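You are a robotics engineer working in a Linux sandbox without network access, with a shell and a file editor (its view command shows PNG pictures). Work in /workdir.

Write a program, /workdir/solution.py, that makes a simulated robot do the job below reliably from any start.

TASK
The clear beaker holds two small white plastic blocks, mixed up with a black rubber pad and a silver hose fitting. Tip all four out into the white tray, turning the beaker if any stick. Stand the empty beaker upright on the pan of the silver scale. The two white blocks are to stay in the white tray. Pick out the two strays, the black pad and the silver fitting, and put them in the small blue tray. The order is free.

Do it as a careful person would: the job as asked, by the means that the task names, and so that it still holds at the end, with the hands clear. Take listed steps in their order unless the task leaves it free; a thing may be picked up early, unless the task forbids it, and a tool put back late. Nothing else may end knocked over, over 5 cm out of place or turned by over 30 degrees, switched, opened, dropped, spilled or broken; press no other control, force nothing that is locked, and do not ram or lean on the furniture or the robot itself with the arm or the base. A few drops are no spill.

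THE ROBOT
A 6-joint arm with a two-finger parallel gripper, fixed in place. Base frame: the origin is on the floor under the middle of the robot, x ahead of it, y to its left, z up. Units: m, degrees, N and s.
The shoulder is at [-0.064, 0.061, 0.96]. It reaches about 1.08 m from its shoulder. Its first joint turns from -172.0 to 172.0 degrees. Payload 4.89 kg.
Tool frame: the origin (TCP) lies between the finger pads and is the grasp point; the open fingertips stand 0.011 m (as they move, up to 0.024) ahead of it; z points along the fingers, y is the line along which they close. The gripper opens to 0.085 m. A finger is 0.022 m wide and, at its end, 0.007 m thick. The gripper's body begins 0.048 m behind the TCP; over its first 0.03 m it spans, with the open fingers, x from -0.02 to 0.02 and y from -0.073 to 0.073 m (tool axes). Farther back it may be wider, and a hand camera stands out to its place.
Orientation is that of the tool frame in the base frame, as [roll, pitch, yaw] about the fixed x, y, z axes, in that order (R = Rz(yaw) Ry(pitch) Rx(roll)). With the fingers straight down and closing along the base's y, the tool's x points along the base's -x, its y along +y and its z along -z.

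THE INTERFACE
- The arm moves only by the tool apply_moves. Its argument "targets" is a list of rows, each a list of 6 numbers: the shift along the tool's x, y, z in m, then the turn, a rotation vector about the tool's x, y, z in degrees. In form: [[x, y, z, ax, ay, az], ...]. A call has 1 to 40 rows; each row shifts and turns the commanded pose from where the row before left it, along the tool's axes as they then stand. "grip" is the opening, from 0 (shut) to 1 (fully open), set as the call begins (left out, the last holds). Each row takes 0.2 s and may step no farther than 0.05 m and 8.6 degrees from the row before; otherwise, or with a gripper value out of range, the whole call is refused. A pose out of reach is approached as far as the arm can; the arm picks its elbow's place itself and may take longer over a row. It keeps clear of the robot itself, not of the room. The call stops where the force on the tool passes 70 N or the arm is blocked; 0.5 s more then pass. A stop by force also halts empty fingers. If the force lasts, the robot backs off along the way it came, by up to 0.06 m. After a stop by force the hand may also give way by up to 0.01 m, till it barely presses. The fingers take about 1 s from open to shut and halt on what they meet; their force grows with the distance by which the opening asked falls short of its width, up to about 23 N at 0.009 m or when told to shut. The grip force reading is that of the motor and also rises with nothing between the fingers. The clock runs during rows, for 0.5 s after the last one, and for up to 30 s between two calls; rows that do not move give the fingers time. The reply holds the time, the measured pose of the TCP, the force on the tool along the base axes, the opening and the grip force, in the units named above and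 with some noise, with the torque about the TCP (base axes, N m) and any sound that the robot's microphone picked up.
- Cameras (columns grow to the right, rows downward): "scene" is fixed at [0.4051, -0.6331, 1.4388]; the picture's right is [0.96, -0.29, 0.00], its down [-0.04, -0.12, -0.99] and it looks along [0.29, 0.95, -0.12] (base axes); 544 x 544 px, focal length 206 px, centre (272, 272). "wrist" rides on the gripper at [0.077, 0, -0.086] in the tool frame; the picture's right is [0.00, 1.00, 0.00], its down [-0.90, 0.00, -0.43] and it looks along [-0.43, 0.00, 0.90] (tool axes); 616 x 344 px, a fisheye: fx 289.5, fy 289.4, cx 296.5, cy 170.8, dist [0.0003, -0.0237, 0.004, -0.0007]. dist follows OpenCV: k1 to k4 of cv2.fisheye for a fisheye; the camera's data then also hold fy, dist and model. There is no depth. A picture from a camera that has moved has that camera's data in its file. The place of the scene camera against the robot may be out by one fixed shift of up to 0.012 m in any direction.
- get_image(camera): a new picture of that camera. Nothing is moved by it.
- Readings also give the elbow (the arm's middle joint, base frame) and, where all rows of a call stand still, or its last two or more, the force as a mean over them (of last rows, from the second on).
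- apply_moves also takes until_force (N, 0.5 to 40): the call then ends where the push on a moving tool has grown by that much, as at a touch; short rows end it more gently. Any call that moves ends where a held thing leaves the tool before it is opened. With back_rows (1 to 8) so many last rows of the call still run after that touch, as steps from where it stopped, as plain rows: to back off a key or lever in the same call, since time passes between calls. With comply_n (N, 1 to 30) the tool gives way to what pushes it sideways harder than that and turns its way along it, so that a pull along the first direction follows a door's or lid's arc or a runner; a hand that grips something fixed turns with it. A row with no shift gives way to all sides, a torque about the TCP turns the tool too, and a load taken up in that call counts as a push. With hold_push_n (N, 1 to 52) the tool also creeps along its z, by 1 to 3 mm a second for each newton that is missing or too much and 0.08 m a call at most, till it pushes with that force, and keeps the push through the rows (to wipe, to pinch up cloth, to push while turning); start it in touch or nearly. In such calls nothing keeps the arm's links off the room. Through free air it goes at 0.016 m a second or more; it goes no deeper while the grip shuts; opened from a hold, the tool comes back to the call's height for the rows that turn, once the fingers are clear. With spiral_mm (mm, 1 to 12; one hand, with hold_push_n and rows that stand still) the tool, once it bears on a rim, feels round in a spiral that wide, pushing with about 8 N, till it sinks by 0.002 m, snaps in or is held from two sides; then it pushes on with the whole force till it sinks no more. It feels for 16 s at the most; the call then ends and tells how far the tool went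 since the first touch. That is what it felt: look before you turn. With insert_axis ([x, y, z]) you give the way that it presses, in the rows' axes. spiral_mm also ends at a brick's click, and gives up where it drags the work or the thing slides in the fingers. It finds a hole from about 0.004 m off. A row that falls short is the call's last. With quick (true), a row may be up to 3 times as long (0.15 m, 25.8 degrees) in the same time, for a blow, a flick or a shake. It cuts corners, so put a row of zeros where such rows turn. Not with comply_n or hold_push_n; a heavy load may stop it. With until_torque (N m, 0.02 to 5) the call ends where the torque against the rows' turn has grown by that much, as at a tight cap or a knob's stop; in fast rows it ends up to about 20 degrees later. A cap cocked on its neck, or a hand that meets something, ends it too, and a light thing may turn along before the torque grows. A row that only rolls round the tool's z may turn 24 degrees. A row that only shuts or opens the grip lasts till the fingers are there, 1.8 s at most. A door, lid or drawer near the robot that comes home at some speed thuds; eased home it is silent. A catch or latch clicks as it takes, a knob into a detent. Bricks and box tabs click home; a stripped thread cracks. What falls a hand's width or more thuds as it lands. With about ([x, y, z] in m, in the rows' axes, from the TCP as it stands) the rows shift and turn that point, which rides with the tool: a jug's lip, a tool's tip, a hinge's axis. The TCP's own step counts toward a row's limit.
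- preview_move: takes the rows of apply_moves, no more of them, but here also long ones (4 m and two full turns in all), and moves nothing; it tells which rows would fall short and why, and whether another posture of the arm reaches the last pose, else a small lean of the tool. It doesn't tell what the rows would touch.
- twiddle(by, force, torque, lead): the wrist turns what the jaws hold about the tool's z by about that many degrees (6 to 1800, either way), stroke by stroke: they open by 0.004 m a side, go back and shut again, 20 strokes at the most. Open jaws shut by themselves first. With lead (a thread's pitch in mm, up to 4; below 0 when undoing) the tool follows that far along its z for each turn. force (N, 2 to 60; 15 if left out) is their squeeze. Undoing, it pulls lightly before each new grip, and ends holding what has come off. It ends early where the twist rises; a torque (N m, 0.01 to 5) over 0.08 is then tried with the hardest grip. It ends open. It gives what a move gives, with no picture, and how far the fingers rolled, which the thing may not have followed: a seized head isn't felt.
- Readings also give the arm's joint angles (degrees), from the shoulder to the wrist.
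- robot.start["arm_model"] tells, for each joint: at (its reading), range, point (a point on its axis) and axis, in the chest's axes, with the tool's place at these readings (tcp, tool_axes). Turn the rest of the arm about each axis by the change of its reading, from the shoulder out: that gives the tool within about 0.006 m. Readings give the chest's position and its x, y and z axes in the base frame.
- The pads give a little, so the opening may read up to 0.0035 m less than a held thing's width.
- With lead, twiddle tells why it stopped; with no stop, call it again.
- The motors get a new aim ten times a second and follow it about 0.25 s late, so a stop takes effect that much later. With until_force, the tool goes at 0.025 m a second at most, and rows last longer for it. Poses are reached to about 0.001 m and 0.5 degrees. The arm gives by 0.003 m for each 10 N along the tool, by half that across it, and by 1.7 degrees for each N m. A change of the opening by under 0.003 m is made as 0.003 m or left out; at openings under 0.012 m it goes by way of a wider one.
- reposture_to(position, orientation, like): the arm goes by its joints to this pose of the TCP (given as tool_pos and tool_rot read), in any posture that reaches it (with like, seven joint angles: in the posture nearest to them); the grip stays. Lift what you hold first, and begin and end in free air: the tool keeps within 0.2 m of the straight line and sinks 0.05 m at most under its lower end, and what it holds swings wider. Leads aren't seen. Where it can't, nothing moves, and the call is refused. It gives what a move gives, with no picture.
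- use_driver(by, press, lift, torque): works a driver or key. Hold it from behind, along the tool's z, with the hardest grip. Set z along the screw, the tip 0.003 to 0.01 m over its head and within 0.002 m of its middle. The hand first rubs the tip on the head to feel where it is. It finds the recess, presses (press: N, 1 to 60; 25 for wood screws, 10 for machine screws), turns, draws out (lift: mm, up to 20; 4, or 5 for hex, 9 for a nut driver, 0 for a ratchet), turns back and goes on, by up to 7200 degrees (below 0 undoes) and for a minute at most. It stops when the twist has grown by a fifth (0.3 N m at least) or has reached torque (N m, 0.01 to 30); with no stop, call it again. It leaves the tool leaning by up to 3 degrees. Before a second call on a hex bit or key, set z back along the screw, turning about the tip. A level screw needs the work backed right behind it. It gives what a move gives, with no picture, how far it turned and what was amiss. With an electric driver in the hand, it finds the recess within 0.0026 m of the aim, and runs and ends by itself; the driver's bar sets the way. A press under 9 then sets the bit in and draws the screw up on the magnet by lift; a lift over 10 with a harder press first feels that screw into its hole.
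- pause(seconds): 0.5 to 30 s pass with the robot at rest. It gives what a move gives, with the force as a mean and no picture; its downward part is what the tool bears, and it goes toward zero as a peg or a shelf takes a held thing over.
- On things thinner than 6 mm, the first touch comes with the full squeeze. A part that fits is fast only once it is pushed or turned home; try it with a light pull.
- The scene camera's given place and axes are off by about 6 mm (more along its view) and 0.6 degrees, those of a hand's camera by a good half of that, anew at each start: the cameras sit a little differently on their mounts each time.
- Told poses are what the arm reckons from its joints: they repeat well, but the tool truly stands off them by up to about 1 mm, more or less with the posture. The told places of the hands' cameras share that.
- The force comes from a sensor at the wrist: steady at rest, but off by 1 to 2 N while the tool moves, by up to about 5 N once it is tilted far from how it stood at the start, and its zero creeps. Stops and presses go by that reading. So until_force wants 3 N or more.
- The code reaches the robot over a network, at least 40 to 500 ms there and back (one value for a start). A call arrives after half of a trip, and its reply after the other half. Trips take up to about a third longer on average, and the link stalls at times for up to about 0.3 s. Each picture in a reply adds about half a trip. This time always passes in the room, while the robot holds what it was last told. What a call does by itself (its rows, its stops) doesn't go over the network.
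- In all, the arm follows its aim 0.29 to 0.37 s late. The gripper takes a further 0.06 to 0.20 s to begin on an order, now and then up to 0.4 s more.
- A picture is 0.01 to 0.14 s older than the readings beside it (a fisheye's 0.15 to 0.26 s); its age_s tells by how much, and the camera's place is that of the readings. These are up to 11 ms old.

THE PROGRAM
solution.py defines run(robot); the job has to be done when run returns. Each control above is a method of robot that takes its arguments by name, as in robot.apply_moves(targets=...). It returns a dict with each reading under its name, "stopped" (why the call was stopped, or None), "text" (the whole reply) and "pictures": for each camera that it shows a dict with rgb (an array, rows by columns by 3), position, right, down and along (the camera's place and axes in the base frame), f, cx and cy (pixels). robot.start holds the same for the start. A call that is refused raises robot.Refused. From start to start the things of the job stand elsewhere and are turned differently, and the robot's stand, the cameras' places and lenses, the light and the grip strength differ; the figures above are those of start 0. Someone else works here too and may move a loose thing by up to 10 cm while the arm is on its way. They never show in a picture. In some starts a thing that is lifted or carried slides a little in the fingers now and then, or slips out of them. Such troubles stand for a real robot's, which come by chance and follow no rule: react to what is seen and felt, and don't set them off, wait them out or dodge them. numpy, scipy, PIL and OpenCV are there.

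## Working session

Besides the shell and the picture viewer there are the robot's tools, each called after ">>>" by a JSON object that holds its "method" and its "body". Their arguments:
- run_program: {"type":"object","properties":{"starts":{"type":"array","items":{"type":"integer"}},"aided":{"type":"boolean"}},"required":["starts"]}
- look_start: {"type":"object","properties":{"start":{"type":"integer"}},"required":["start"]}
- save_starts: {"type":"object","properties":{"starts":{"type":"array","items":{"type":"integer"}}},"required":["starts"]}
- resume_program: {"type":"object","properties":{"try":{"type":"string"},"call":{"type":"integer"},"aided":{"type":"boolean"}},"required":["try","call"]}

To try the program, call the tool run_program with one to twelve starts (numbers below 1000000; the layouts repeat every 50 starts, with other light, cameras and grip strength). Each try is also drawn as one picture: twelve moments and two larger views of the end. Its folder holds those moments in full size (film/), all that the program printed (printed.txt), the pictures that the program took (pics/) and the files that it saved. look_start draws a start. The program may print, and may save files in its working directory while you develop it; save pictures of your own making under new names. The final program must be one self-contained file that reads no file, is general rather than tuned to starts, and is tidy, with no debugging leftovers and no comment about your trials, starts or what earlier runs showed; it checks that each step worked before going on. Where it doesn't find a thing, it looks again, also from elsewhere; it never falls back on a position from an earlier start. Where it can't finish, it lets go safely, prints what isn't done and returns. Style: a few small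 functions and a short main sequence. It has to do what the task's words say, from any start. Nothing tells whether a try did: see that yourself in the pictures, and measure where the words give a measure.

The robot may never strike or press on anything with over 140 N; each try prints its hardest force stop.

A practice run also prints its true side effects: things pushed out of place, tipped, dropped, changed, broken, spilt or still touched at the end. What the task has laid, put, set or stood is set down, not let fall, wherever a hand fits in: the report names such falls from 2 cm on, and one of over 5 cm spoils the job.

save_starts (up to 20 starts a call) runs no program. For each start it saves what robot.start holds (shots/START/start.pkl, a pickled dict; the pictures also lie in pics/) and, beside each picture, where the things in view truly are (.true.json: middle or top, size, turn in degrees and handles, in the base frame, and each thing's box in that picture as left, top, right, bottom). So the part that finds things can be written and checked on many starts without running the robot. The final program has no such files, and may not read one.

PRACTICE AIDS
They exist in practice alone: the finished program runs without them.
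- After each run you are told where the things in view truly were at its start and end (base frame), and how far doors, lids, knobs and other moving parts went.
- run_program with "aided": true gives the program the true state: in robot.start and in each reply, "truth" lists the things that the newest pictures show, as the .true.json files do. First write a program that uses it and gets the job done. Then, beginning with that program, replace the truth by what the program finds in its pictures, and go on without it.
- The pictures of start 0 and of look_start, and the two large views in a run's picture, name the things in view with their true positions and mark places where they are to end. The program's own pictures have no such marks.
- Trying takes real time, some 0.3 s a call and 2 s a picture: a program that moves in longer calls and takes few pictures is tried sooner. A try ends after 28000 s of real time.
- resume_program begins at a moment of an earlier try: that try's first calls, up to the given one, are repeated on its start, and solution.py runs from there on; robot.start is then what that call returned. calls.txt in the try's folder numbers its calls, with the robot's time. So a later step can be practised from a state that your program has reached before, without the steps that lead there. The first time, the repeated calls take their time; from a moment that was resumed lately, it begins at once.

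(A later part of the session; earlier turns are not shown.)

View /workdir/tmp/scene0.jpg

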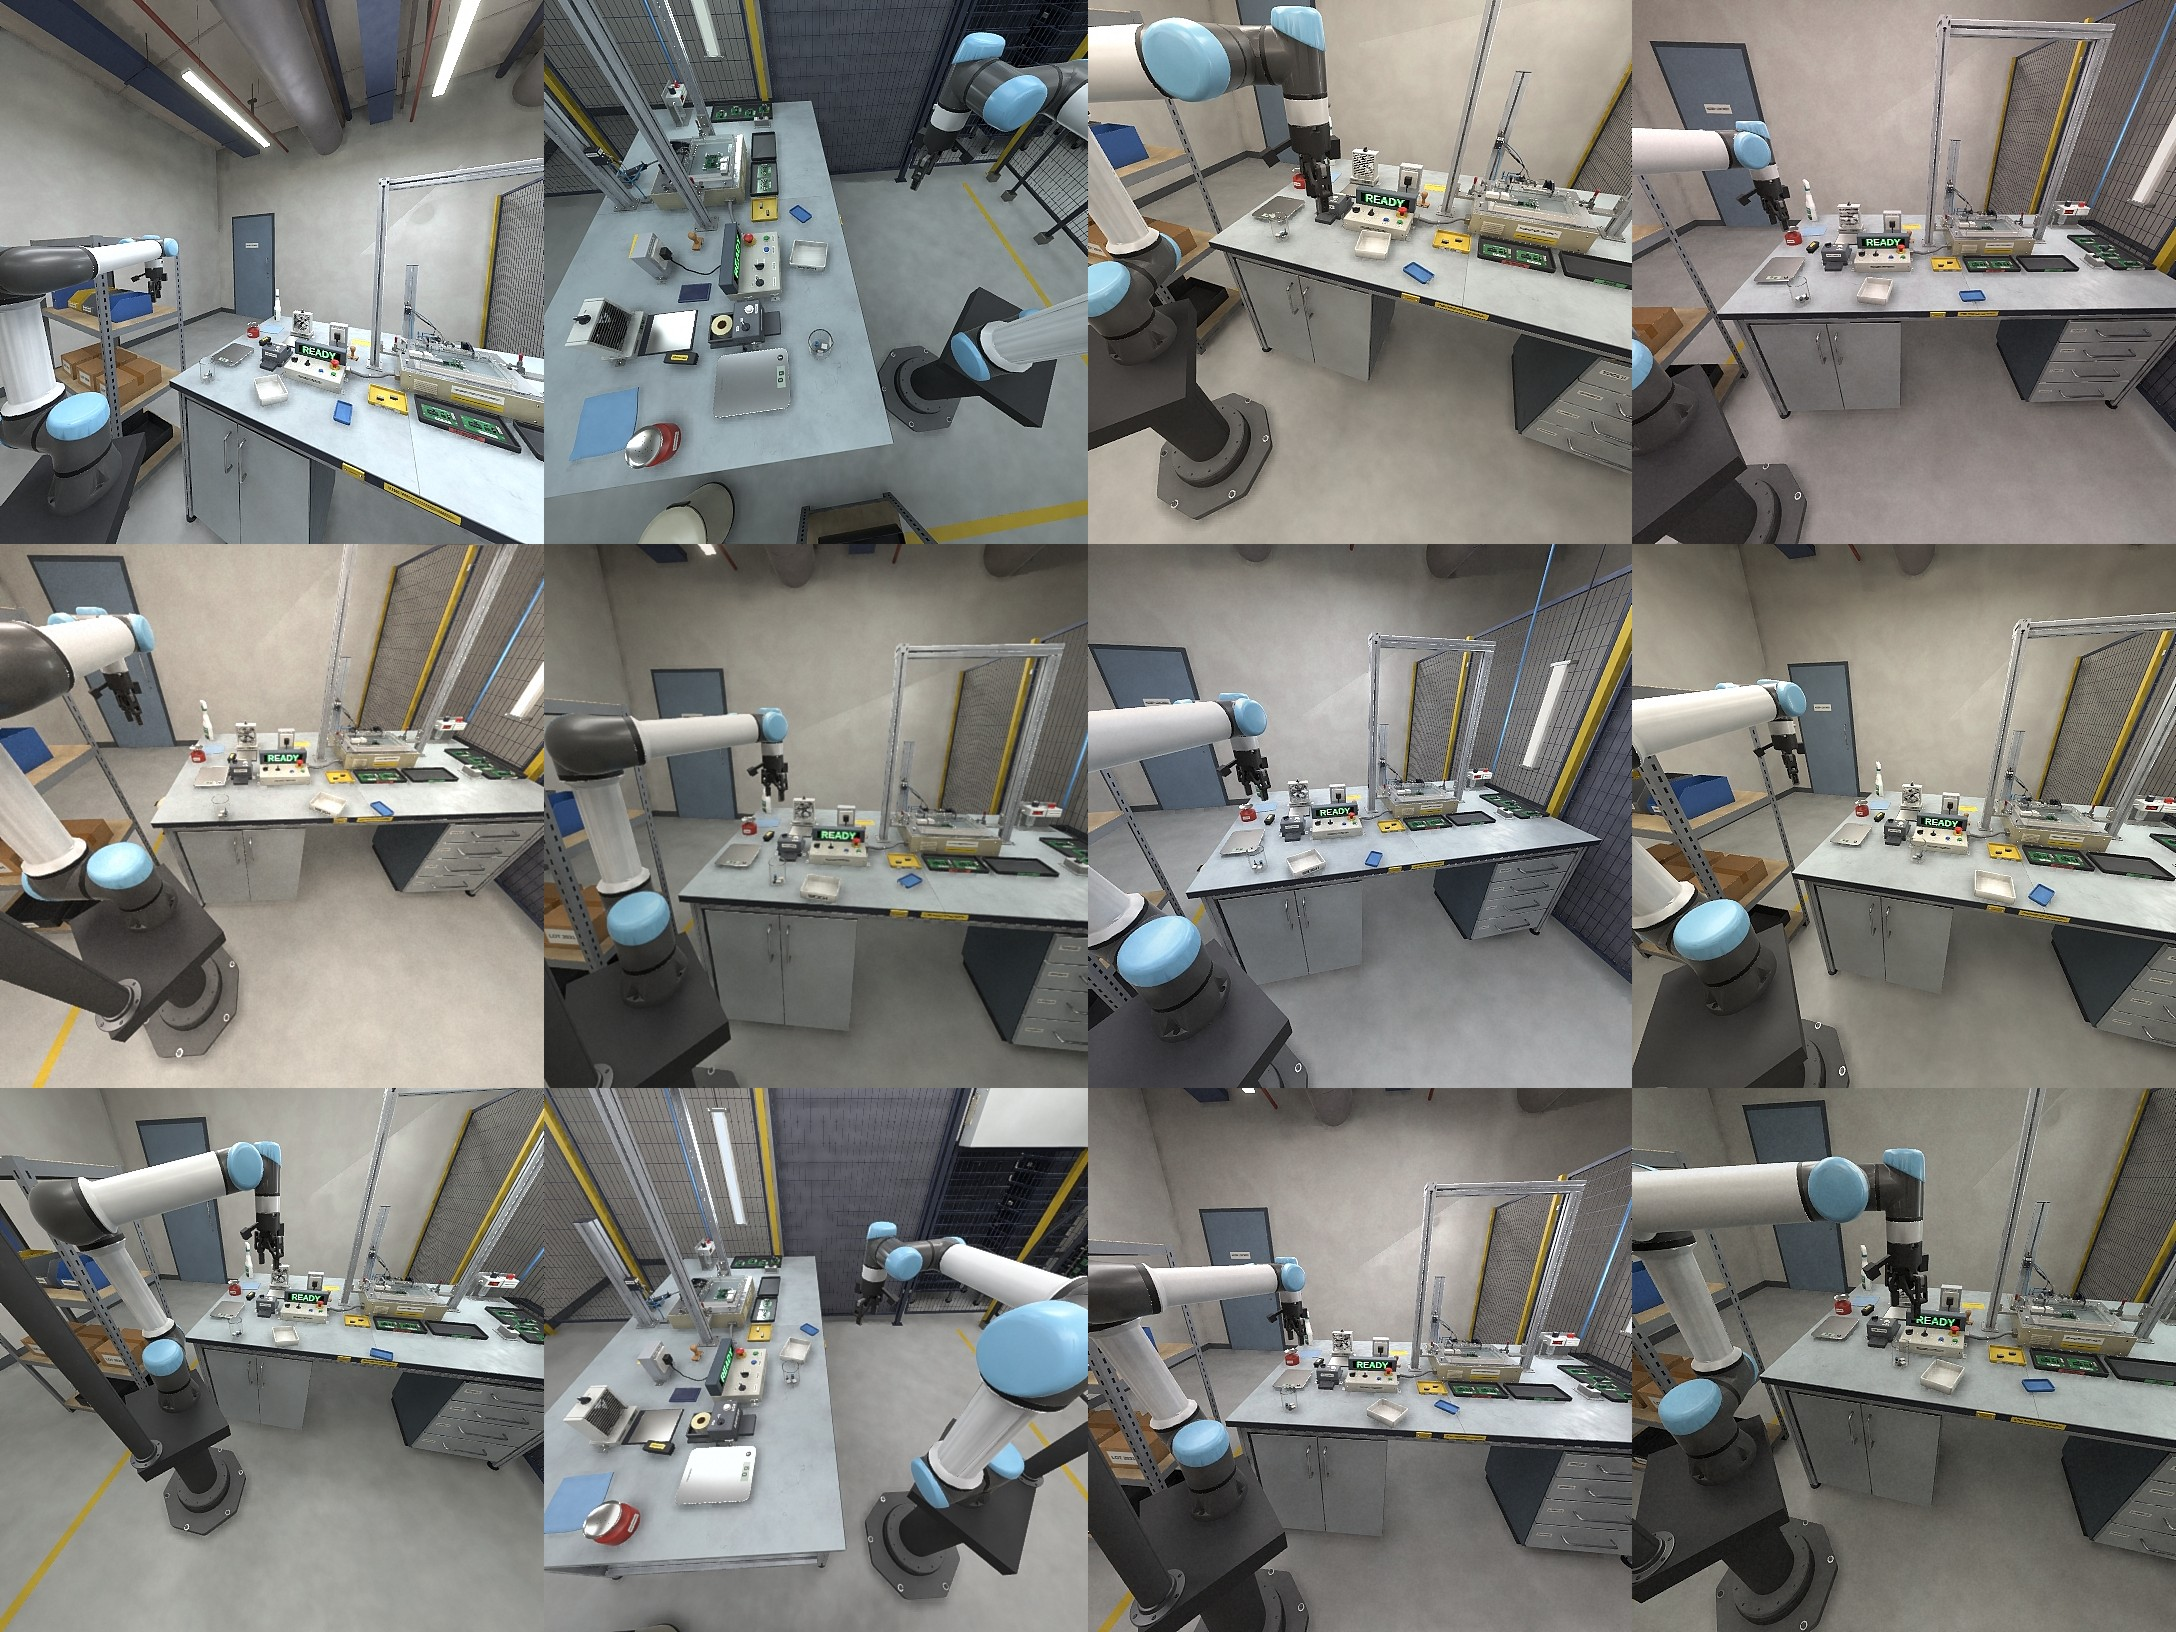

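View /workdir/tmp/wrist0.jpg

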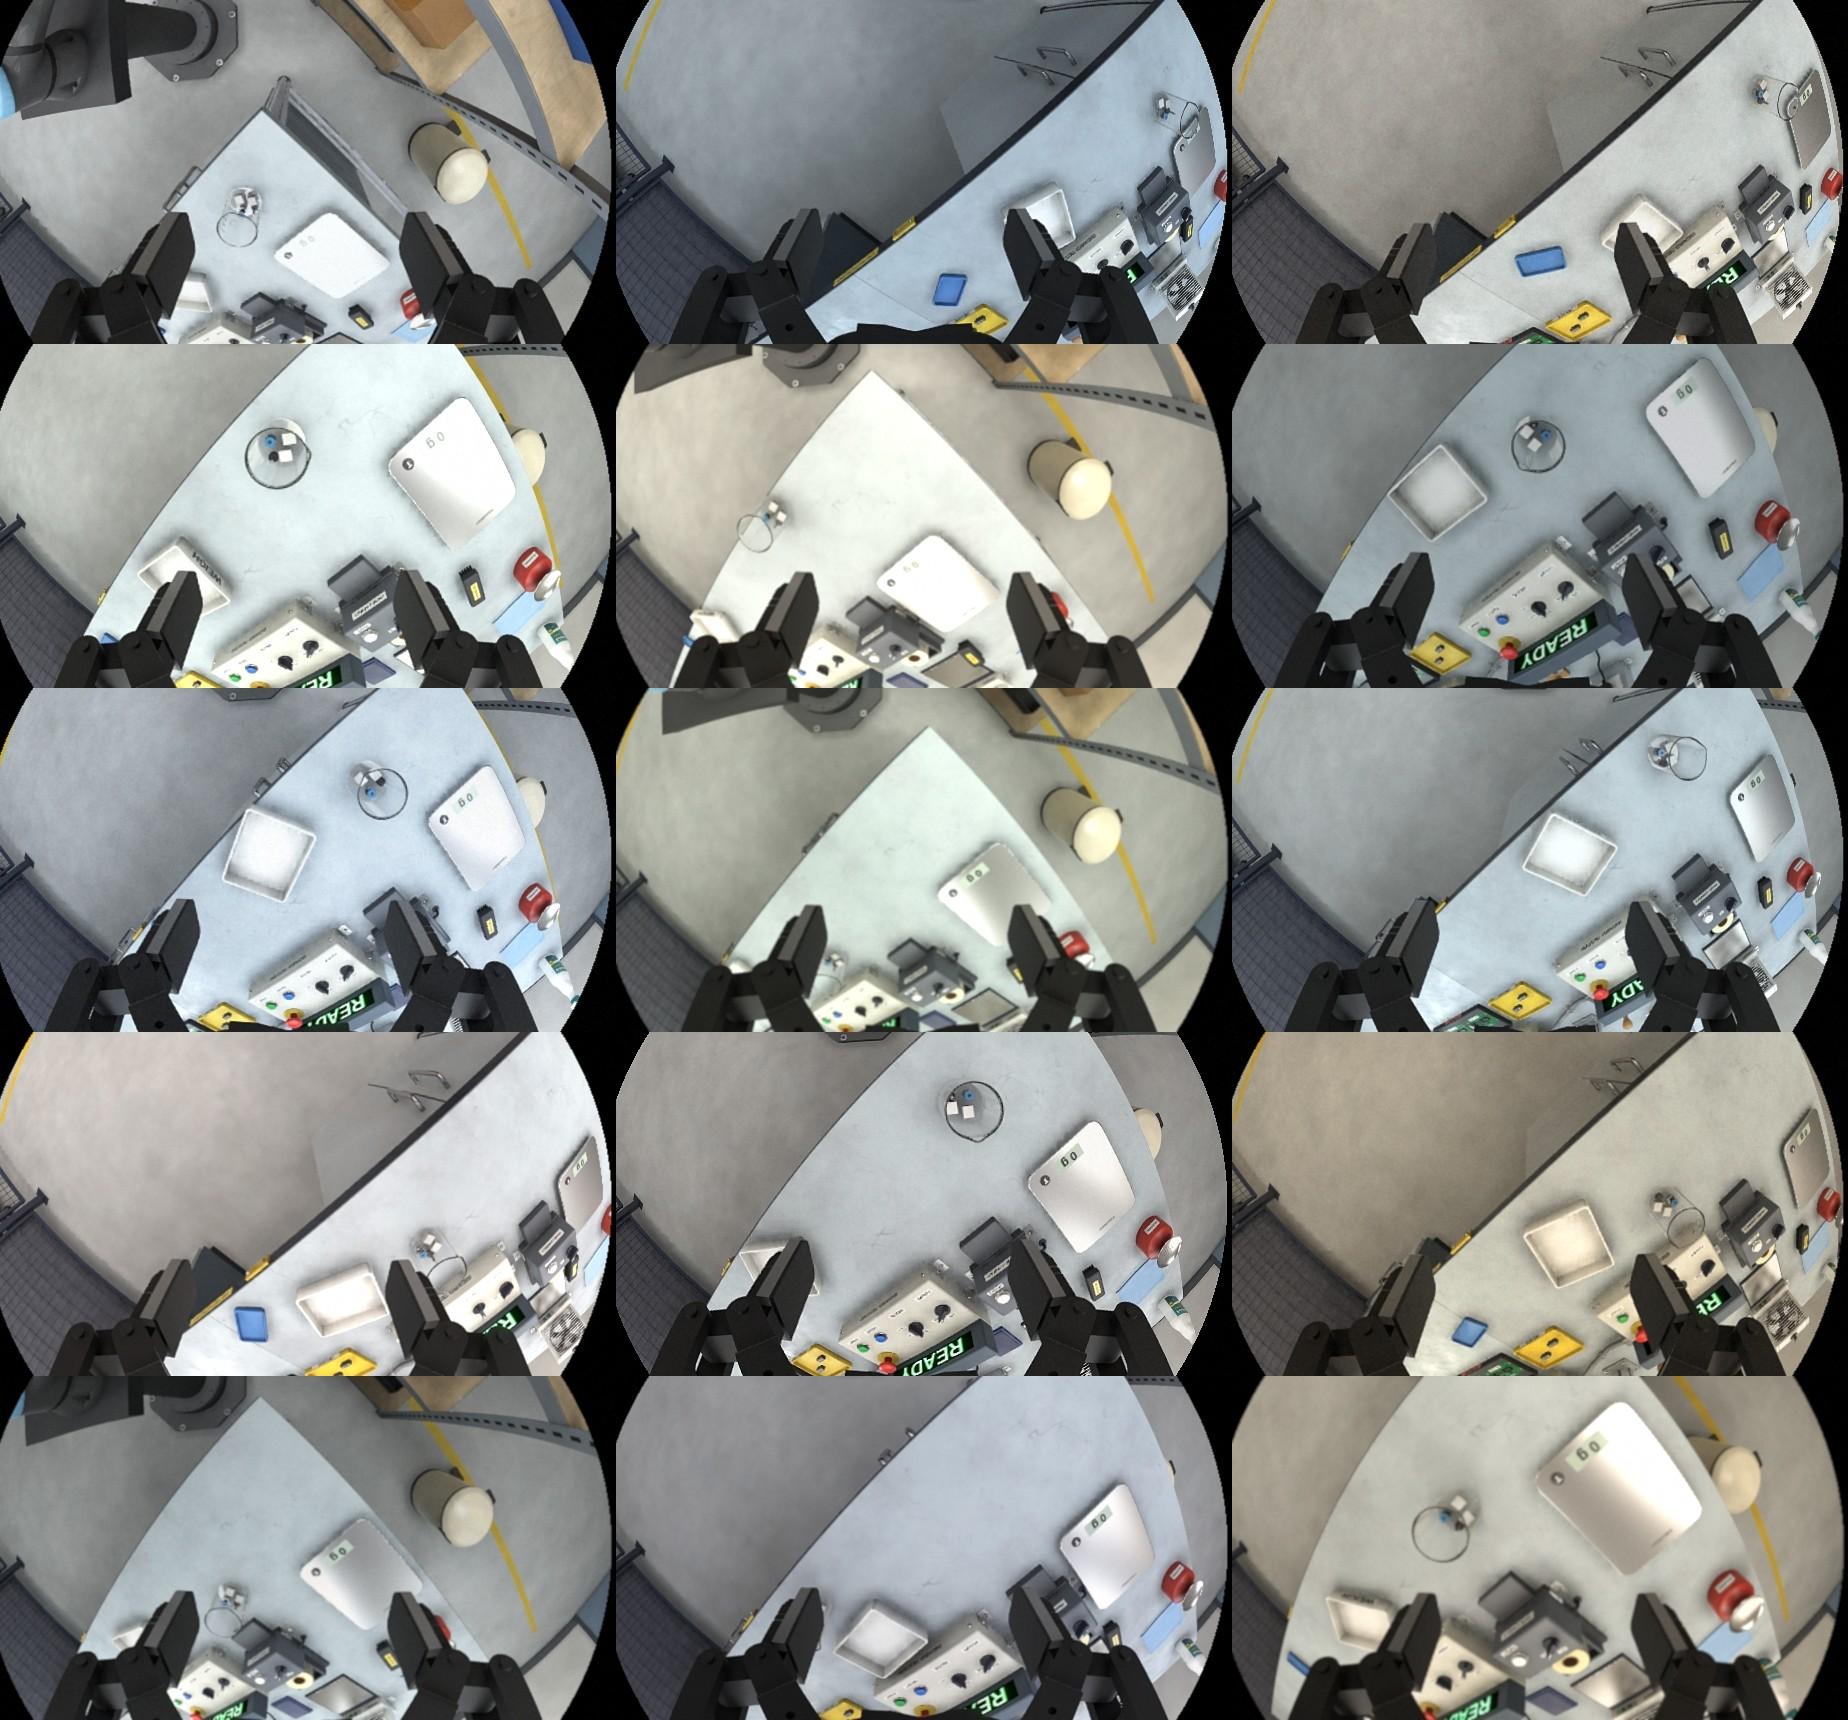

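```bash
cd /workdir; cat > tab.py <<'E'
import pickle,json,numpy as np
q=np.sqrt(.5)
others={}
for s in range(40):
    d=pickle.load(open(f'shots/{s}/start.pkl','rb'))
    th={}
    for c in ('scene','wrist'):
        for t in json.load(open(f'shots/{s}/pics/000_{c}.true.json'))['things']:
            k=t['name']+('_top' if 'top' in t else '')
            th[k]=t
    o=f"{s:2d} tool {np.round(d['tool_pos'],2)} "
    for k in ('lab beaker','weighing tray','spacer tray','bench scale pan_top'):
        if k in th:
            t=th.pop(k); p=t.get('centre',t.get('top'))
            o+=f"| {k[:6]} u{q*(p[0]-p[1]):6.3f} v{q*(p[0]+p[1]):6.3f} z{p[2]:.3f} y{t['yaw']:5.0f} r{np.hypot(p[0]-.06,p[1]):.2f}"
    print(o)
    for k,t in th.items(): others.setdefault(k,[]).append((s,t))
for k,v in others.items():
    print(k,len(v),v[0], v[-1][1].get('size'))
E
python3 tab.py
```

```text
 0 tool [0.15 0.48 1.2 ] | lab be u-0.004 v 0.527 z0.847 y   14 r0.49| weighi u 0.317 v 0.582 z0.817 y  -90 r0.61| spacer u 0.621 v 0.611 z0.807 y  -43 r0.81| bench  u-0.030 v 0.776 z0.818 y  -45 r0.74
 1 tool [ 0.52 -0.16  1.14] | lab be u 0.115 v 0.594 z0.847 y   27 r0.56| weighi u 0.478 v 0.593 z0.817 y   31 r0.70| spacer u 0.722 v 0.606 z0.807 y  -98 r0.88| bench  u 0.043 v 0.828 z0.818 y  -45 r0.79
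 2 tool [ 0.55 -0.1   1.16] | lab be u 0.103 v 0.613 z0.847 y  -36 r0.57| weighi u 0.485 v 0.672 z0.817 y   53 r0.77| spacer u 0.682 v 0.580 z0.807 y -164 r0.84| bench  u-0.030 v 0.823 z0.818 y  -45 r0.78
 3 tool [0.52 0.21 1.12] | lab be u 0.235 v 0.500 z0.847 y  -81 r0.50| weighi u 0.533 v 0.540 z0.817 y   34 r0.70| spacer u 0.936 v 0.510 z0.807 y -131 r1.01| bench  u 0.070 v 0.747 z0.818 y  -45 r0.71
 4 tool [0.34 0.45 1.19] | lab be u 0.203 v 0.462 z0.847 y  -36 r0.45| weighi u 0.687 v 0.502 z0.817 y   98 r0.79| spacer u 0.933 v 0.471 z0.807 y  -27 r0.99| bench  u 0.098 v 0.828 z0.818 y  -45 r0.79
 5 tool [0.54 0.16 1.18] | lab be u 0.259 v 0.508 z0.847 y  141 r0.51| weighi u 0.443 v 0.454 z0.817 y  127 r0.57| spacer u 0.809 v 0.554 z0.807 y   83 r0.92| bench  u 0.020 v 0.717 z0.818 y  -45 r0.67
 6 tool [0.43 0.19 1.17] | lab be u 0.088 v 0.528 z0.847 y   44 r0.49| weighi u 0.291 v 0.503 z0.817 y  157 r0.52| spacer u 0.598 v 0.488 z0.807 y  -76 r0.71| bench  u-0.030 v 0.773 z0.818 y  -45 r0.73
 7 tool [0.31 0.36 1.21] | lab be u 0.409 v 0.639 z0.847 y  -50 r0.70| weighi u 0.728 v 0.504 z0.817 y  -51 r0.83| spacer u 0.903 v 0.506 z0.807 y  -83 r0.98| bench  u 0.020 v 0.793 z0.818 y  -45 r0.75
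 8 tool [0.49 0.02 1.21] | lab be u 0.116 v 0.496 z0.847 y  -56 r0.46| weighi u 0.378 v 0.516 z0.817 y   63 r0.58| spacer u 0.850 v 0.462 z0.807 y -149 r0.91| bench  u-0.030 v 0.783 z0.818 y  -45 r0.74
 9 tool [ 0.57 -0.15  1.11] | lab be u 0.478 v 0.588 z0.847 y  -22 r0.70| weighi u 0.658 v 0.573 z0.817 y  -63 r0.81| spacer u 0.837 v 0.504 z0.807 y  -90 r0.92| bench  u 0.095 v 0.828 z0.818 y  -45 r0.79
10 tool [0.44 0.21 1.14] | lab be u 0.091 v 0.494 z0.847 y -170 r0.45| weighi u 0.535 v 0.471 z0.817 y  -80 r0.65| spacer u 0.809 v 0.549 z0.807 y -176 r0.92| bench  u 0.014 v 0.778 z0.818 y  -45 r0.74
11 tool [ 0.55 -0.12  1.16] | lab be u 0.398 v 0.579 z0.847 y  175 r0.64| weighi u 0.576 v 0.509 z0.817 y   28 r0.71| spacer u 0.913 v 0.541 z0.807 y -120 r1.00| bench  u 0.020 v 0.812 z0.818 y  -45 r0.77
12 tool [0.27 0.44 1.21] | lab be u 0.163 v 0.599 z0.847 y  -23 r0.57| weighi u 0.472 v 0.530 z0.817 y  -63 r0.65| spacer u 0.779 v 0.558 z0.807 y  155 r0.90| bench  u-0.059 v 0.778 z0.818 y  -45 r0.74
13 tool [0.52 0.2  1.11] | lab be u 0.510 v 0.549 z0.847 y -120 r0.69| weighi u 0.480 v 0.682 z0.817 y  -39 r0.78| spacer u 0.912 v 0.588 z0.807 y -114 r1.03| bench  u 0.049 v 0.878 z0.818 y  -45 r0.84
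14 tool [0.52 0.38 1.11] | lab be u 0.207 v 0.598 z0.847 y  -45 r0.58| weighi u 0.520 v 0.595 z0.817 y   82 r0.73| spacer u 0.927 v 0.510 z0.807 y  -44 r1.00| bench  u 0.020 v 0.767 z0.818 y  -45 r0.72
15 tool [0.27 0.49 1.17] | lab be u 0.272 v 0.564 z0.847 y -142 r0.57| weighi u 0.427 v 0.530 z0.817 y -150 r0.62| spacer u 0.719 v 0.663 z0.807 y   49 r0.92| bench  u-0.028 v 0.828 z0.818 y  -45 r0.79
16 tool [ 0.41 -0.39  1.16] | lab be u 0.356 v 0.476 z0.847 y  123 r0.53| weighi u 0.597 v 0.178 z0.817 y   68 r0.57| spacer u 0.757 v-0.011 z0.807 y   84 r0.72| bench  u 0.349 v 0.822 z0.818 y  -90 r0.84
17 tool [ 0.56 -0.14  1.14] | lab be u 0.156 v 0.499 z0.847 y -160 r0.47| weighi u 0.361 v 0.506 z0.817 y  -71 r0.56| spacer u 0.858 v 0.556 z0.807 y  -41 r0.96| bench  u 0.001 v 0.828 z0.818 y  -45 r0.79
18 tool [0.55 0.11 1.13] | lab be u 0.272 v 0.512 z0.847 y   62 r0.52| weighi u 0.540 v 0.500 z0.817 y   24 r0.68| spacer u 0.594 v 0.670 z0.807 y   54 r0.84| bench  u 0.012 v 0.828 z0.818 y  -45 r0.79
19 tool [0.3  0.44 1.2 ] | lab be u 0.146 v 0.469 z0.847 y  121 r0.44| weighi u 0.617 v 0.507 z0.817 y  -55 r0.74| spacer u 0.689 v 0.669 z0.807 y -141 r0.90| bench  u 0.070 v 0.788 z0.818 y  -45 r0.75
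20 tool [0.42 0.21 1.14] | lab be u 0.021 v 0.416 z0.847 y  110 r0.37| weighi u 0.550 v 0.577 z0.817 y -140 r0.74| spacer u 0.599 v 0.422 z0.807 y -163 r0.67| bench  u-0.030 v 0.722 z0.818 y  -45 r0.68
21 tool [0.41 0.24 1.22] | lab be u 0.278 v 0.486 z0.847 y   75 r0.50| weighi u 0.615 v 0.585 z0.817 y  -97 r0.79| spacer u 0.802 v 0.621 z0.807 y   45 r0.95| bench  u 0.115 v 0.828 z0.818 y  -45 r0.79
22 tool [ 0.32 -0.42  1.11] | lab be u 0.484 v 0.057 z0.847 y  101 r0.44| weighi u 0.545 v-0.250 z0.817 y -163 r0.58| spacer u 0.634 v-0.513 z0.807 y  125 r0.81| bench  u 0.828 v 0.349 z0.818 y -135 r0.84
23 tool [0.48 0.28 1.21] | lab be u 0.337 v 0.620 z0.847 y   22 r0.65| weighi u 0.525 v 0.640 z0.817 y  -53 r0.77| spacer u 0.732 v 0.660 z0.807 y  -16 r0.93| bench  u 0.070 v 0.795 z0.818 y  -45 r0.75
24 tool [0.36 0.36 1.19] | lab be u 0.106 v 0.668 z0.847 y   70 r0.63| weighi u 0.362 v 0.588 z0.817 y  -23 r0.63| spacer u 0.582 v 0.699 z0.807 y   66 r0.85| bench  u-0.230 v 0.849 z0.818 y  -45 r0.85
25 tool [ 0.55 -0.11  1.18] | lab be u 0.194 v 0.550 z0.847 y -160 r0.53| weighi u 0.446 v 0.613 z0.817 y   70 r0.70| spacer u 0.669 v 0.662 z0.807 y -102 r0.88| bench  u 0.021 v 0.910 z0.818 y  -45 r0.87
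26 tool [0.42 0.27 1.2 ] | lab be u 0.098 v 0.533 z0.847 y  -65 r0.49| weighi u 0.468 v 0.682 z0.817 y  -47 r0.77| spacer u 0.762 v 0.656 z0.807 y  176 r0.95| bench  u 0.018 v 0.878 z0.818 y  -45 r0.84
27 tool [0.51 0.29 1.15] | lab be u 0.351 v 0.491 z0.847 y  -90 r0.54| weighi u 0.513 v 0.519 z0.817 y  -75 r0.67| spacer u 0.783 v 0.543 z0.807 y -109 r0.89| bench  u 0.014 v 0.778 z0.818 y  -45 r0.74
28 tool [0.45 0.23 1.19] | lab be u 0.315 v 0.668 z0.847 y  -98 r0.68| weighi u 0.525 v 0.577 z0.817 y -148 r0.72| spacer u 0.745 v 0.530 z0.807 y   63 r0.86| bench  u-0.030 v 0.823 z0.818 y  -45 r0.78
29 tool [0.37 0.24 1.15] | lab be u 0.364 v 0.452 z0.847 y  -65 r0.52| weighi u 0.587 v 0.519 z0.817 y  -76 r0.72| spacer u 0.845 v 0.540 z0.807 y   66 r0.94| bench  u 0.092 v 0.778 z0.818 y  -45 r0.74
30 tool [ 0.51 -0.1   1.18] | lab be u 0.260 v 0.544 z0.847 y  -81 r0.55| weighi u 0.479 v 0.496 z0.817 y  -19 r0.63| spacer u 0.969 v 0.507 z0.807 y -148 r1.04| bench  u 0.029 v 0.779 z0.818 y  -45 r0.74
31 tool [ 0.63 -0.12  1.12] | lab be u 0.325 v 0.579 z0.847 y  -72 r0.61| weighi u 0.485 v 0.470 z0.817 y -132 r0.62| spacer u 0.758 v 0.488 z0.807 y   53 r0.84| bench  u 0.027 v 0.778 z0.818 y  -45 r0.74
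32 tool [ 0.55 -0.09  1.19] | lab be u 0.271 v 0.476 z0.847 y -131 r0.49| weighi u 0.424 v 0.493 z0.817 y  -62 r0.59| spacer u 0.704 v 0.560 z0.807 y  -15 r0.84| bench  u-0.110 v 0.828 z0.818 y  -45 r0.80
33 tool [0.32 0.44 1.12] | lab be u 0.101 v 0.571 z0.847 y  -21 r0.53| weighi u 0.487 v 0.575 z0.817 y   71 r0.69| spacer u 0.679 v 0.687 z0.807 y   16 r0.91| bench  u 0.020 v 0.795 z0.818 y  -45 r0.75
34 tool [0.35 0.32 1.18] | lab be u 0.397 v 0.556 z0.847 y  145 r0.62| weighi u 0.576 v 0.526 z0.817 y -121 r0.72| spacer u 0.782 v 0.612 z0.807 y   87 r0.93| bench  u 0.070 v 0.764 z0.818 y  -45 r0.72
35 tool [ 0.53 -0.14  1.21] | lab be u 0.322 v 0.503 z0.847 y  -51 r0.54| weighi u 0.479 v 0.563 z0.817 y  -45 r0.68| spacer u 0.898 v 0.511 z0.807 y  -44 r0.98| bench  u-0.006 v 0.828 z0.818 y  -45 r0.79
36 tool [ 0.5  -0.14  1.19] | lab be u 0.187 v 0.588 z0.847 y -174 r0.56| weighi u 0.643 v 0.563 z0.817 y -164 r0.80| spacer u 0.822 v 0.658 z0.807 y   22 r0.99| bench  u 0.068 v 0.878 z0.818 y  -45 r0.84
37 tool [0.51 0.26 1.11] | lab be u 0.269 v 0.468 z0.847 y   70 r0.48| weighi u 0.543 v 0.624 z0.817 y  -38 r0.77| spacer u 0.920 v 0.544 z0.807 y -154 r1.01| bench  u 0.006 v 0.828 z0.818 y  -45 r0.79
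38 tool [ 0.58 -0.03  1.2 ] | lab be u 0.160 v 0.519 z0.847 y   97 r0.49| weighi u 0.357 v 0.593 z0.817 y   -9 r0.63| spacer u 0.593 v 0.592 z0.807 y  -57 r0.78| bench  u-0.071 v 0.828 z0.818 y  -45 r0.79
39 tool [0.37 0.24 1.17] | lab be u 0.250 v 0.658 z0.847 y  111 r0.65| weighi u 0.472 v 0.618 z0.817 y  -79 r0.72| spacer u 0.635 v 0.675 z0.807 y   -7 r0.87| bench  u 0.070 v 0.795 z0.818 y  -45 r0.75
weighing tray_top 40 (0, {'name': 'weighing tray', 'top': [0.636, 0.187, 0.804], 'size': [0.128, 0.108], 'yaw': -90.0}) [0.128, 0.108]
parts bin 3 (0, {'name': 'parts bin', 'centre': [-0.092, 0.785, 1.093], 'size': [0.152, 0.23, 0.125], 'yaw': 135.0, 'tilt': 0, 'foot_top_z': [1.031, 1.156], 'box': [473, -111, 604, 76]}) [0.152, 0.23, 0.125]
guide block 12 (1, {'name': 'guide block', 'centre': [0.494, 0.329, 0.809], 'size': [0.018, 0.016, 0.01], 'yaw': 27.0, 'tilt': 0, 'foot_top_z': [0.804, 0.814]}) [0.018, 0.016, 0.01]
spare clamp pad 6 (3, {'name': 'spare clamp pad', 'centre': [0.539, 0.175, 0.819], 'size': [0.014, 0.014, 0.03], 'yaw': -81.0, 'tilt': 0, 'foot_top_z': [0.804, 0.834], 'box': [269, 108, 279, 119]}) [0.014, 0.014, 0.03]
hose fitting 11 (3, {'name': 'hose fitting', 'centre': [0.514, 0.172, 0.815], 'size': [0.016, 0.014, 0.023], 'yaw': -81.0, 'tilt': 0, 'foot_top_z': [0.804, 0.827], 'box': [265, 90, 277, 103]}) [0.016, 0.014, 0.023]
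bench scale tare button 16 (3, {'name': 'bench scale tare button', 'centre': [0.544, 0.367, 0.819], 'handles': [[0.544, 0.367, 0.821]], 'moves': 'slides', 'axis': [0.0, 0.0, -1.0], 'now': -0.0, 'shut_open': [0.0, 0.002], 'box': [402, 114, 414, 127]}) None
printer switch 9 (3, {'name': 'printer switch', 'centre': [0.779, 0.375, 0.895], 'handles': [[0.779, 0.375, 0.899]], 'moves': 'turns', 'axis': [0.0, 0.0, -1.0], 'pivot': [0.779, 0.375, 0.885], 'now': 60.0, 'shut_open': [0.0, 60.0], 'box': [392, 272, 404, 290]}) None
print button 8 (3, {'name': 'print button', 'centre': [0.814, 0.329, 0.89], 'handles': [[0.814, 0.329, 0.895]], 'moves': 'slides', 'axis': [0.0, 0.0, -1.0], 'now': -0.0, 'shut_open': [0.0, 0.004], 'box': [364, 287, 377, 298]}) None
bench scale 5 (3, {'name': 'bench scale', 'centre': [0.566, 0.467, 0.809], 'size': [0.17, 0.22, 0.018], 'yaw': -45.0, 'tilt': 0, 'foot_top_z': [0.8, 0.818], 'box': [382, 42, 516, 209]}) [0.17, 0.22, 0.018]
tester power switch 10 (3, {'name': 'tester power switch', 'centre': [0.871, 0.232, 0.864], 'handles': [[0.871, 0.232, 0.869]], 'moves': 'turns', 'axis': [0.0, 0.0, -1.0], 'pivot': [0.871, 0.232, 0.855], 'now': 60.0, 'shut_open': [0.0, 60.0], 'box': [303, 296, 319, 315]}) None
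mode dial 6 (5, {'name': 'mode dial', 'centre': [0.849, 0.184, 0.864], 'handles': [[0.849, 0.184, 0.869]], 'moves': 'turns', 'axis': [0.0, 0.0, -1.0], 'pivot': [0.849, 0.184, 0.855], 'now': 0.0, 'shut_open': [0.0, 120.0], 'box': [299, 258, 315, 274]}) None
label roll 2 (14, {'name': 'label roll', 'centre': [0.825, 0.45, 0.833], 'size': [0.067, 0.067, 0.042], 'yaw': 135.0, 'tilt': 0, 'foot_top_z': [0.812, 0.854], 'box': [320, 262, 359, 299]}) [0.067, 0.067, 0.042]
antistatic brush 1 (14, {'name': 'antistatic brush', 'centre': [0.763, 0.607, 0.817], 'size': [0.095, 0.036, 0.034], 'yaw': -145.0, 'tilt': 0, 'foot_top_z': [0.8, 0.834]}) [0.095, 0.036, 0.034]
reset button 2 (18, {'name': 'reset button', 'centre': [0.884, 0.184, 0.86], 'handles': [[0.884, 0.184, 0.865]], 'moves': 'slides', 'axis': [0.0, 0.0, -1.0], 'now': -0.0, 'shut_open': [0.0, 0.004], 'box': [333, 287, 345, 296]}) None
start button 2 (22, {'name': 'start button', 'centre': [0.39, -0.677, 0.86], 'handles': [[0.39, -0.677, 0.865]], 'moves': 'slides', 'axis': [0.0, 0.0, -1.0], 'now': -0.0, 'shut_open': [0.0, 0.004], 'box': [113, 158, 126, 173]}) None
emergency stop button 1 (22, {'name': 'emergency stop button', 'centre': [0.442, -0.718, 0.878], 'handles': [[0.442, -0.718, 0.883]], 'moves': 'slides', 'axis': [0.0, 0.0, -1.0], 'now': 0.0, 'shut_open': [0.0, 0.008], 'box': [91, 189, 114, 214]}) None
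```

```bash
cd /workdir; python3 -c "
from PIL import Image
W=Image.new('RGB',(616*3,544+344))
for i,s in enumerate([16,22,24]):
    W.paste(Image.open(f'shots/{s}/pics/000_scene.png').resize((544,544)),(616*i,0))
    W.paste(Image.open(f'shots/{s}/pics/000_wrist.png').resize((616,344)),(616*i,544))
W.save('tmp/a.jpg',quality=90)
import pickle
for s in range(40):
    d=pickle.load(open(f'shots/{s}/start.pkl','rb'))
    p=d['pictures']['scene'];w=d['pictures']['wrist']
    print(s,p['position'],p['along'],p['f'],p['rgb'].shape[:2],w['f'],w['cx'],w['cy'],w['dist'][1],w['rgb'].shape[:2], d['joint angles'][4:], d['arm_model']['point'][0])
"
```

```text
0 [ 0.4051 -0.6331  1.4388] [ 0.2895  0.9493 -0.1226] 205.7 (544, 544) 289.5 296.5 170.8 -0.0237 (344, 616) [82.0, 90.0, 63.7] [0.06, 0.0, 0.0]
1 [0.4057 0.4927 1.5857] [ 0.3168 -0.4094 -0.8556] 230.5 (544, 544) 289.5 296.5 170.8 -0.0237 (344, 616) [90.2, 90.0, -35.6] [0.06, 0.0, 0.0]
2 [ 0.4056 -0.6376  1.4294] [ 0.3096  0.696  -0.6478] 271.8 (544, 544) 289.5 296.5 170.8 -0.0237 (344, 616) [87.3, 90.0, -27.2] [0.06, 0.0, 0.0]
3 [ 0.231  -0.6398  1.4313] [ 0.6156  0.5733 -0.5407] 243.7 (544, 544) 289.5 296.5 170.8 -0.0237 (344, 616) [93.4, 90.0, 8.9] [0.06, 0.0, 0.0]
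4 [ 0.0601 -0.4907  1.4295] [ 0.5646  0.5197 -0.6411] 216.1 (544, 544) 289.5 296.5 170.8 -0.0237 (344, 616) [83.5, 90.1, 43.4] [0.06, 0.0, 0.0]
5 [ 0.0608 -0.6371  1.4349] [ 0.6048  0.7199 -0.3407] 259.1 (544, 544) 289.5 296.5 170.8 -0.0237 (344, 616) [85.3, 90.0, 3.6] [0.06, 0.0, 0.0]
6 [ 0.0632 -0.4911  1.433 ] [ 0.7442  0.498  -0.4451] 218.5 (544, 544) 289.5 296.5 170.8 -0.0237 (344, 616) [84.6, 89.9, 8.9] [0.06, 0.0, 0.0]
7 [ 0.2289 -0.4866  1.4331] [ 0.4953  0.7489 -0.4404] 212.7 (544, 544) 289.5 296.5 170.8 -0.0237 (344, 616) [79.3, 90.0, 36.6] [0.06, 0.0, 0.0]
8 [ 0.0576 -0.6385  1.4297] [ 0.4273  0.6459 -0.6327] 210.1 (544, 544) 289.5 296.5 170.8 -0.0237 (344, 616) [78.5, 90.0, -15.1] [0.06, 0.0, 0.0]
9 [0.2285 0.4906 1.5884] [ 0.4785 -0.5272 -0.7022] 233.4 (544, 544) 289.5 296.5 170.8 -0.0237 (344, 616) [95.0, 90.0, -30.9] [0.06, 0.0, 0.0]
10 [ 0.0606 -0.6374  1.4341] [ 0.5928  0.7055 -0.3884] 237.7 (544, 544) 289.5 296.5 170.8 -0.0237 (344, 616) [89.1, 90.0, 11.0] [0.06, 0.0, 0.0]
11 [ 0.228  -0.6377  1.4309] [ 0.4503  0.689  -0.5679] 265.2 (544, 544) 289.5 296.5 170.8 -0.0237 (344, 616) [87.0, 90.0, -29.1] [0.06, 0.0, 0.0]
12 [0.4008 0.4948 1.584 ] [ 0.0441 -0.2906 -0.9558] 217.7 (544, 544) 289.5 296.5 170.8 -0.0237 (344, 616) [80.7, 90.0, 48.3] [0.06, 0.0, 0.0]
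13 [ 0.06   -0.6383  1.5919] [ 0.5561  0.6581 -0.5077] 253.2 (544, 544) 289.5 296.5 170.8 -0.0237 (344, 616) [94.2, 89.9, 8.4] [0.06, 0.0, 0.0]
14 [ 0.4063 -0.6371  1.4302] [ 0.3511  0.7185 -0.6004] 265.0 (544, 544) 289.5 296.5 170.8 -0.0237 (344, 616) [93.8, 90.0, 26.9] [0.06, 0.0, 0.0]
15 [ 0.4047 -0.6344  1.4339] [ 0.2635  0.8783 -0.399 ] 262.3 (544, 544) 289.5 296.5 170.8 -0.0237 (344, 616) [86.5, 90.1, 51.9] [0.06, 0.0, 0.0]
16 [ 0.061  -0.6479  1.4271] [ 0.6148  0.1198 -0.7795] 203.6 (544, 544) 289.5 296.5 170.8 -0.0237 (344, 616) [87.7, 90.0, -63.0] [0.06, 0.0, 0.0]
17 [ 0.2252 -0.6352  1.4324] [ 0.2953  0.8254 -0.4811] 210.7 (544, 544) 289.5 296.5 170.8 -0.0237 (344, 616) [90.9, 90.0, -30.6] [0.06, 0.0, 0.0]
18 [ 0.2319 -0.4904  1.4318] [ 0.6674  0.539  -0.5139] 229.1 (544, 544) 289.5 296.5 170.8 -0.0237 (344, 616) [92.0, 90.0, -3.3] [0.06, 0.0, 0.0]
19 [ 0.4058 -0.6366  1.4307] [ 0.3269  0.7487 -0.5767] 260.0 (544, 544) 289.5 296.5 170.8 -0.0237 (344, 616) [82.0, 90.0, 45.7] [0.06, 0.0, 0.0]
20 [ 0.2295 -0.6355  1.4367] [ 0.5362  0.8096 -0.2389] 227.6 (544, 544) 289.5 296.5 170.8 -0.0237 (344, 616) [88.5, 90.1, 11.7] [0.06, 0.0, 0.0]
21 [ 0.2308 -0.636   1.439 ] [ 0.6077  0.7859 -0.1143] 222.0 (544, 544) 289.5 296.5 170.8 -0.0237 (344, 616) [78.3, 90.0, 15.4] [0.06, 0.0, 0.0]
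22 [ 0.0551 -0.6458  1.4244] [ 0.2851  0.2361 -0.929 ] 200.7 (544, 544) 289.5 296.5 170.8 -0.0237 (344, 616) [94.8, 90.0, -74.0] [0.06, 0.0, 0.0]
23 [0.0629 0.4925 1.4311] [ 0.7224 -0.4151 -0.553 ] 228.5 (544, 544) 289.5 296.5 170.8 -0.0237 (344, 616) [79.5, 90.0, 18.6] [0.06, 0.0, 0.0]
24 [ 0.0608 -0.6413  1.4298] [ 0.6061  0.4881 -0.6281] 222.2 (544, 544) 289.5 296.5 170.8 -0.0237 (344, 616) [82.7, 90.1, 33.8] [0.06, 0.0, 0.0]
25 [ 0.225  -0.6378  1.589 ] [ 0.2841  0.6828 -0.6731] 224.7 (544, 544) 289.5 296.5 170.8 -0.0237 (344, 616) [85.1, 90.0, -28.7] [0.06, 0.0, 0.0]
26 [ 0.0584 -0.6365  1.4328] [ 0.4681  0.7575 -0.4551] 212.9 (544, 544) 289.5 296.5 170.8 -0.0237 (344, 616) [80.7, 90.0, 19.0] [0.06, 0.0, 0.0]
27 [ 0.0574 -0.638   1.4302] [ 0.4156  0.6771 -0.6073] 214.5 (544, 544) 289.5 296.5 170.8 -0.0237 (344, 616) [88.8, 90.0, 18.7] [0.06, 0.0, 0.0]
28 [ 0.0608 -0.6362  1.4378] [ 0.6065  0.7747 -0.1789] 253.8 (544, 544) 289.5 296.5 170.8 -0.0237 (344, 616) [83.0, 90.1, 12.9] [0.06, 0.0, 0.0]
29 [ 0.0604 -0.4878  1.433 ] [ 0.5824  0.6803 -0.445 ] 264.3 (544, 544) 289.5 296.5 170.8 -0.0237 (344, 616) [86.5, 90.0, 16.9] [0.06, 0.0, 0.0]
30 [ 0.2306 -0.6388  1.4318] [ 0.5906  0.6234 -0.5124] 263.5 (544, 544) 289.5 296.5 170.8 -0.0237 (344, 616) [84.8, 90.0, -29.5] [0.06, 0.0, 0.0]
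31 [ 0.2305 -0.6414  1.4293] [ 0.587   0.4784 -0.6531] 223.6 (544, 544) 289.5 296.5 170.8 -0.0237 (344, 616) [93.2, 90.0, -25.6] [0.06, 0.0, 0.0]
32 [ 0.2282 -0.637   1.432 ] [ 0.4614  0.731  -0.5027] 262.1 (544, 544) 289.5 296.5 170.8 -0.0237 (344, 616) [82.9, 90.0, -26.0] [0.06, 0.0, 0.0]
33 [ 0.0552 -0.6375  1.5893] [ 0.2887  0.7029 -0.6501] 243.8 (544, 544) 289.5 296.5 170.8 -0.0237 (344, 616) [93.9, 90.0, 44.3] [0.06, 0.0, 0.0]
34 [ 0.2271 -0.634   1.4374] [ 0.3978  0.8954 -0.2002] 240.1 (544, 544) 289.5 296.5 170.8 -0.0237 (344, 616) [83.0, 90.0, 29.3] [0.06, 0.0, 0.0]
35 [ 0.4102 -0.6367  1.4349] [ 0.5726  0.7449 -0.3425] 222.6 (544, 544) 289.5 296.5 170.8 -0.0237 (344, 616) [79.8, 90.0, -32.9] [0.06, 0.0, 0.0]
36 [ 0.0618 -0.637   1.4385] [ 0.665   0.7327 -0.1447] 277.1 (544, 544) 289.5 296.5 170.8 -0.0237 (344, 616) [83.1, 90.0, -34.9] [0.06, 0.0, 0.0]
37 [ 0.062  -0.6432  1.5898] [ 0.6757  0.3813 -0.631 ] 209.9 (544, 544) 289.5 296.5 170.8 -0.0237 (344, 616) [95.2, 90.1, 15.3] [0.06, 0.0, 0.0]
38 [ 0.2253 -0.6339  1.4355] [ 0.2945  0.9055 -0.3055] 233.7 (544, 544) 289.5 296.5 170.8 -0.0237 (344, 616) [81.4, 90.0, -18.1] [0.06, 0.0, 0.0]
39 [ 0.4017 -0.6342  1.4329] [ 0.0984  0.8846 -0.4558] 276.0 (544, 544) 289.5 296.5 170.8 -0.0237 (344, 616) [83.7, 90.0, 18.3] [0.06, 0.0, 0.0]
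```

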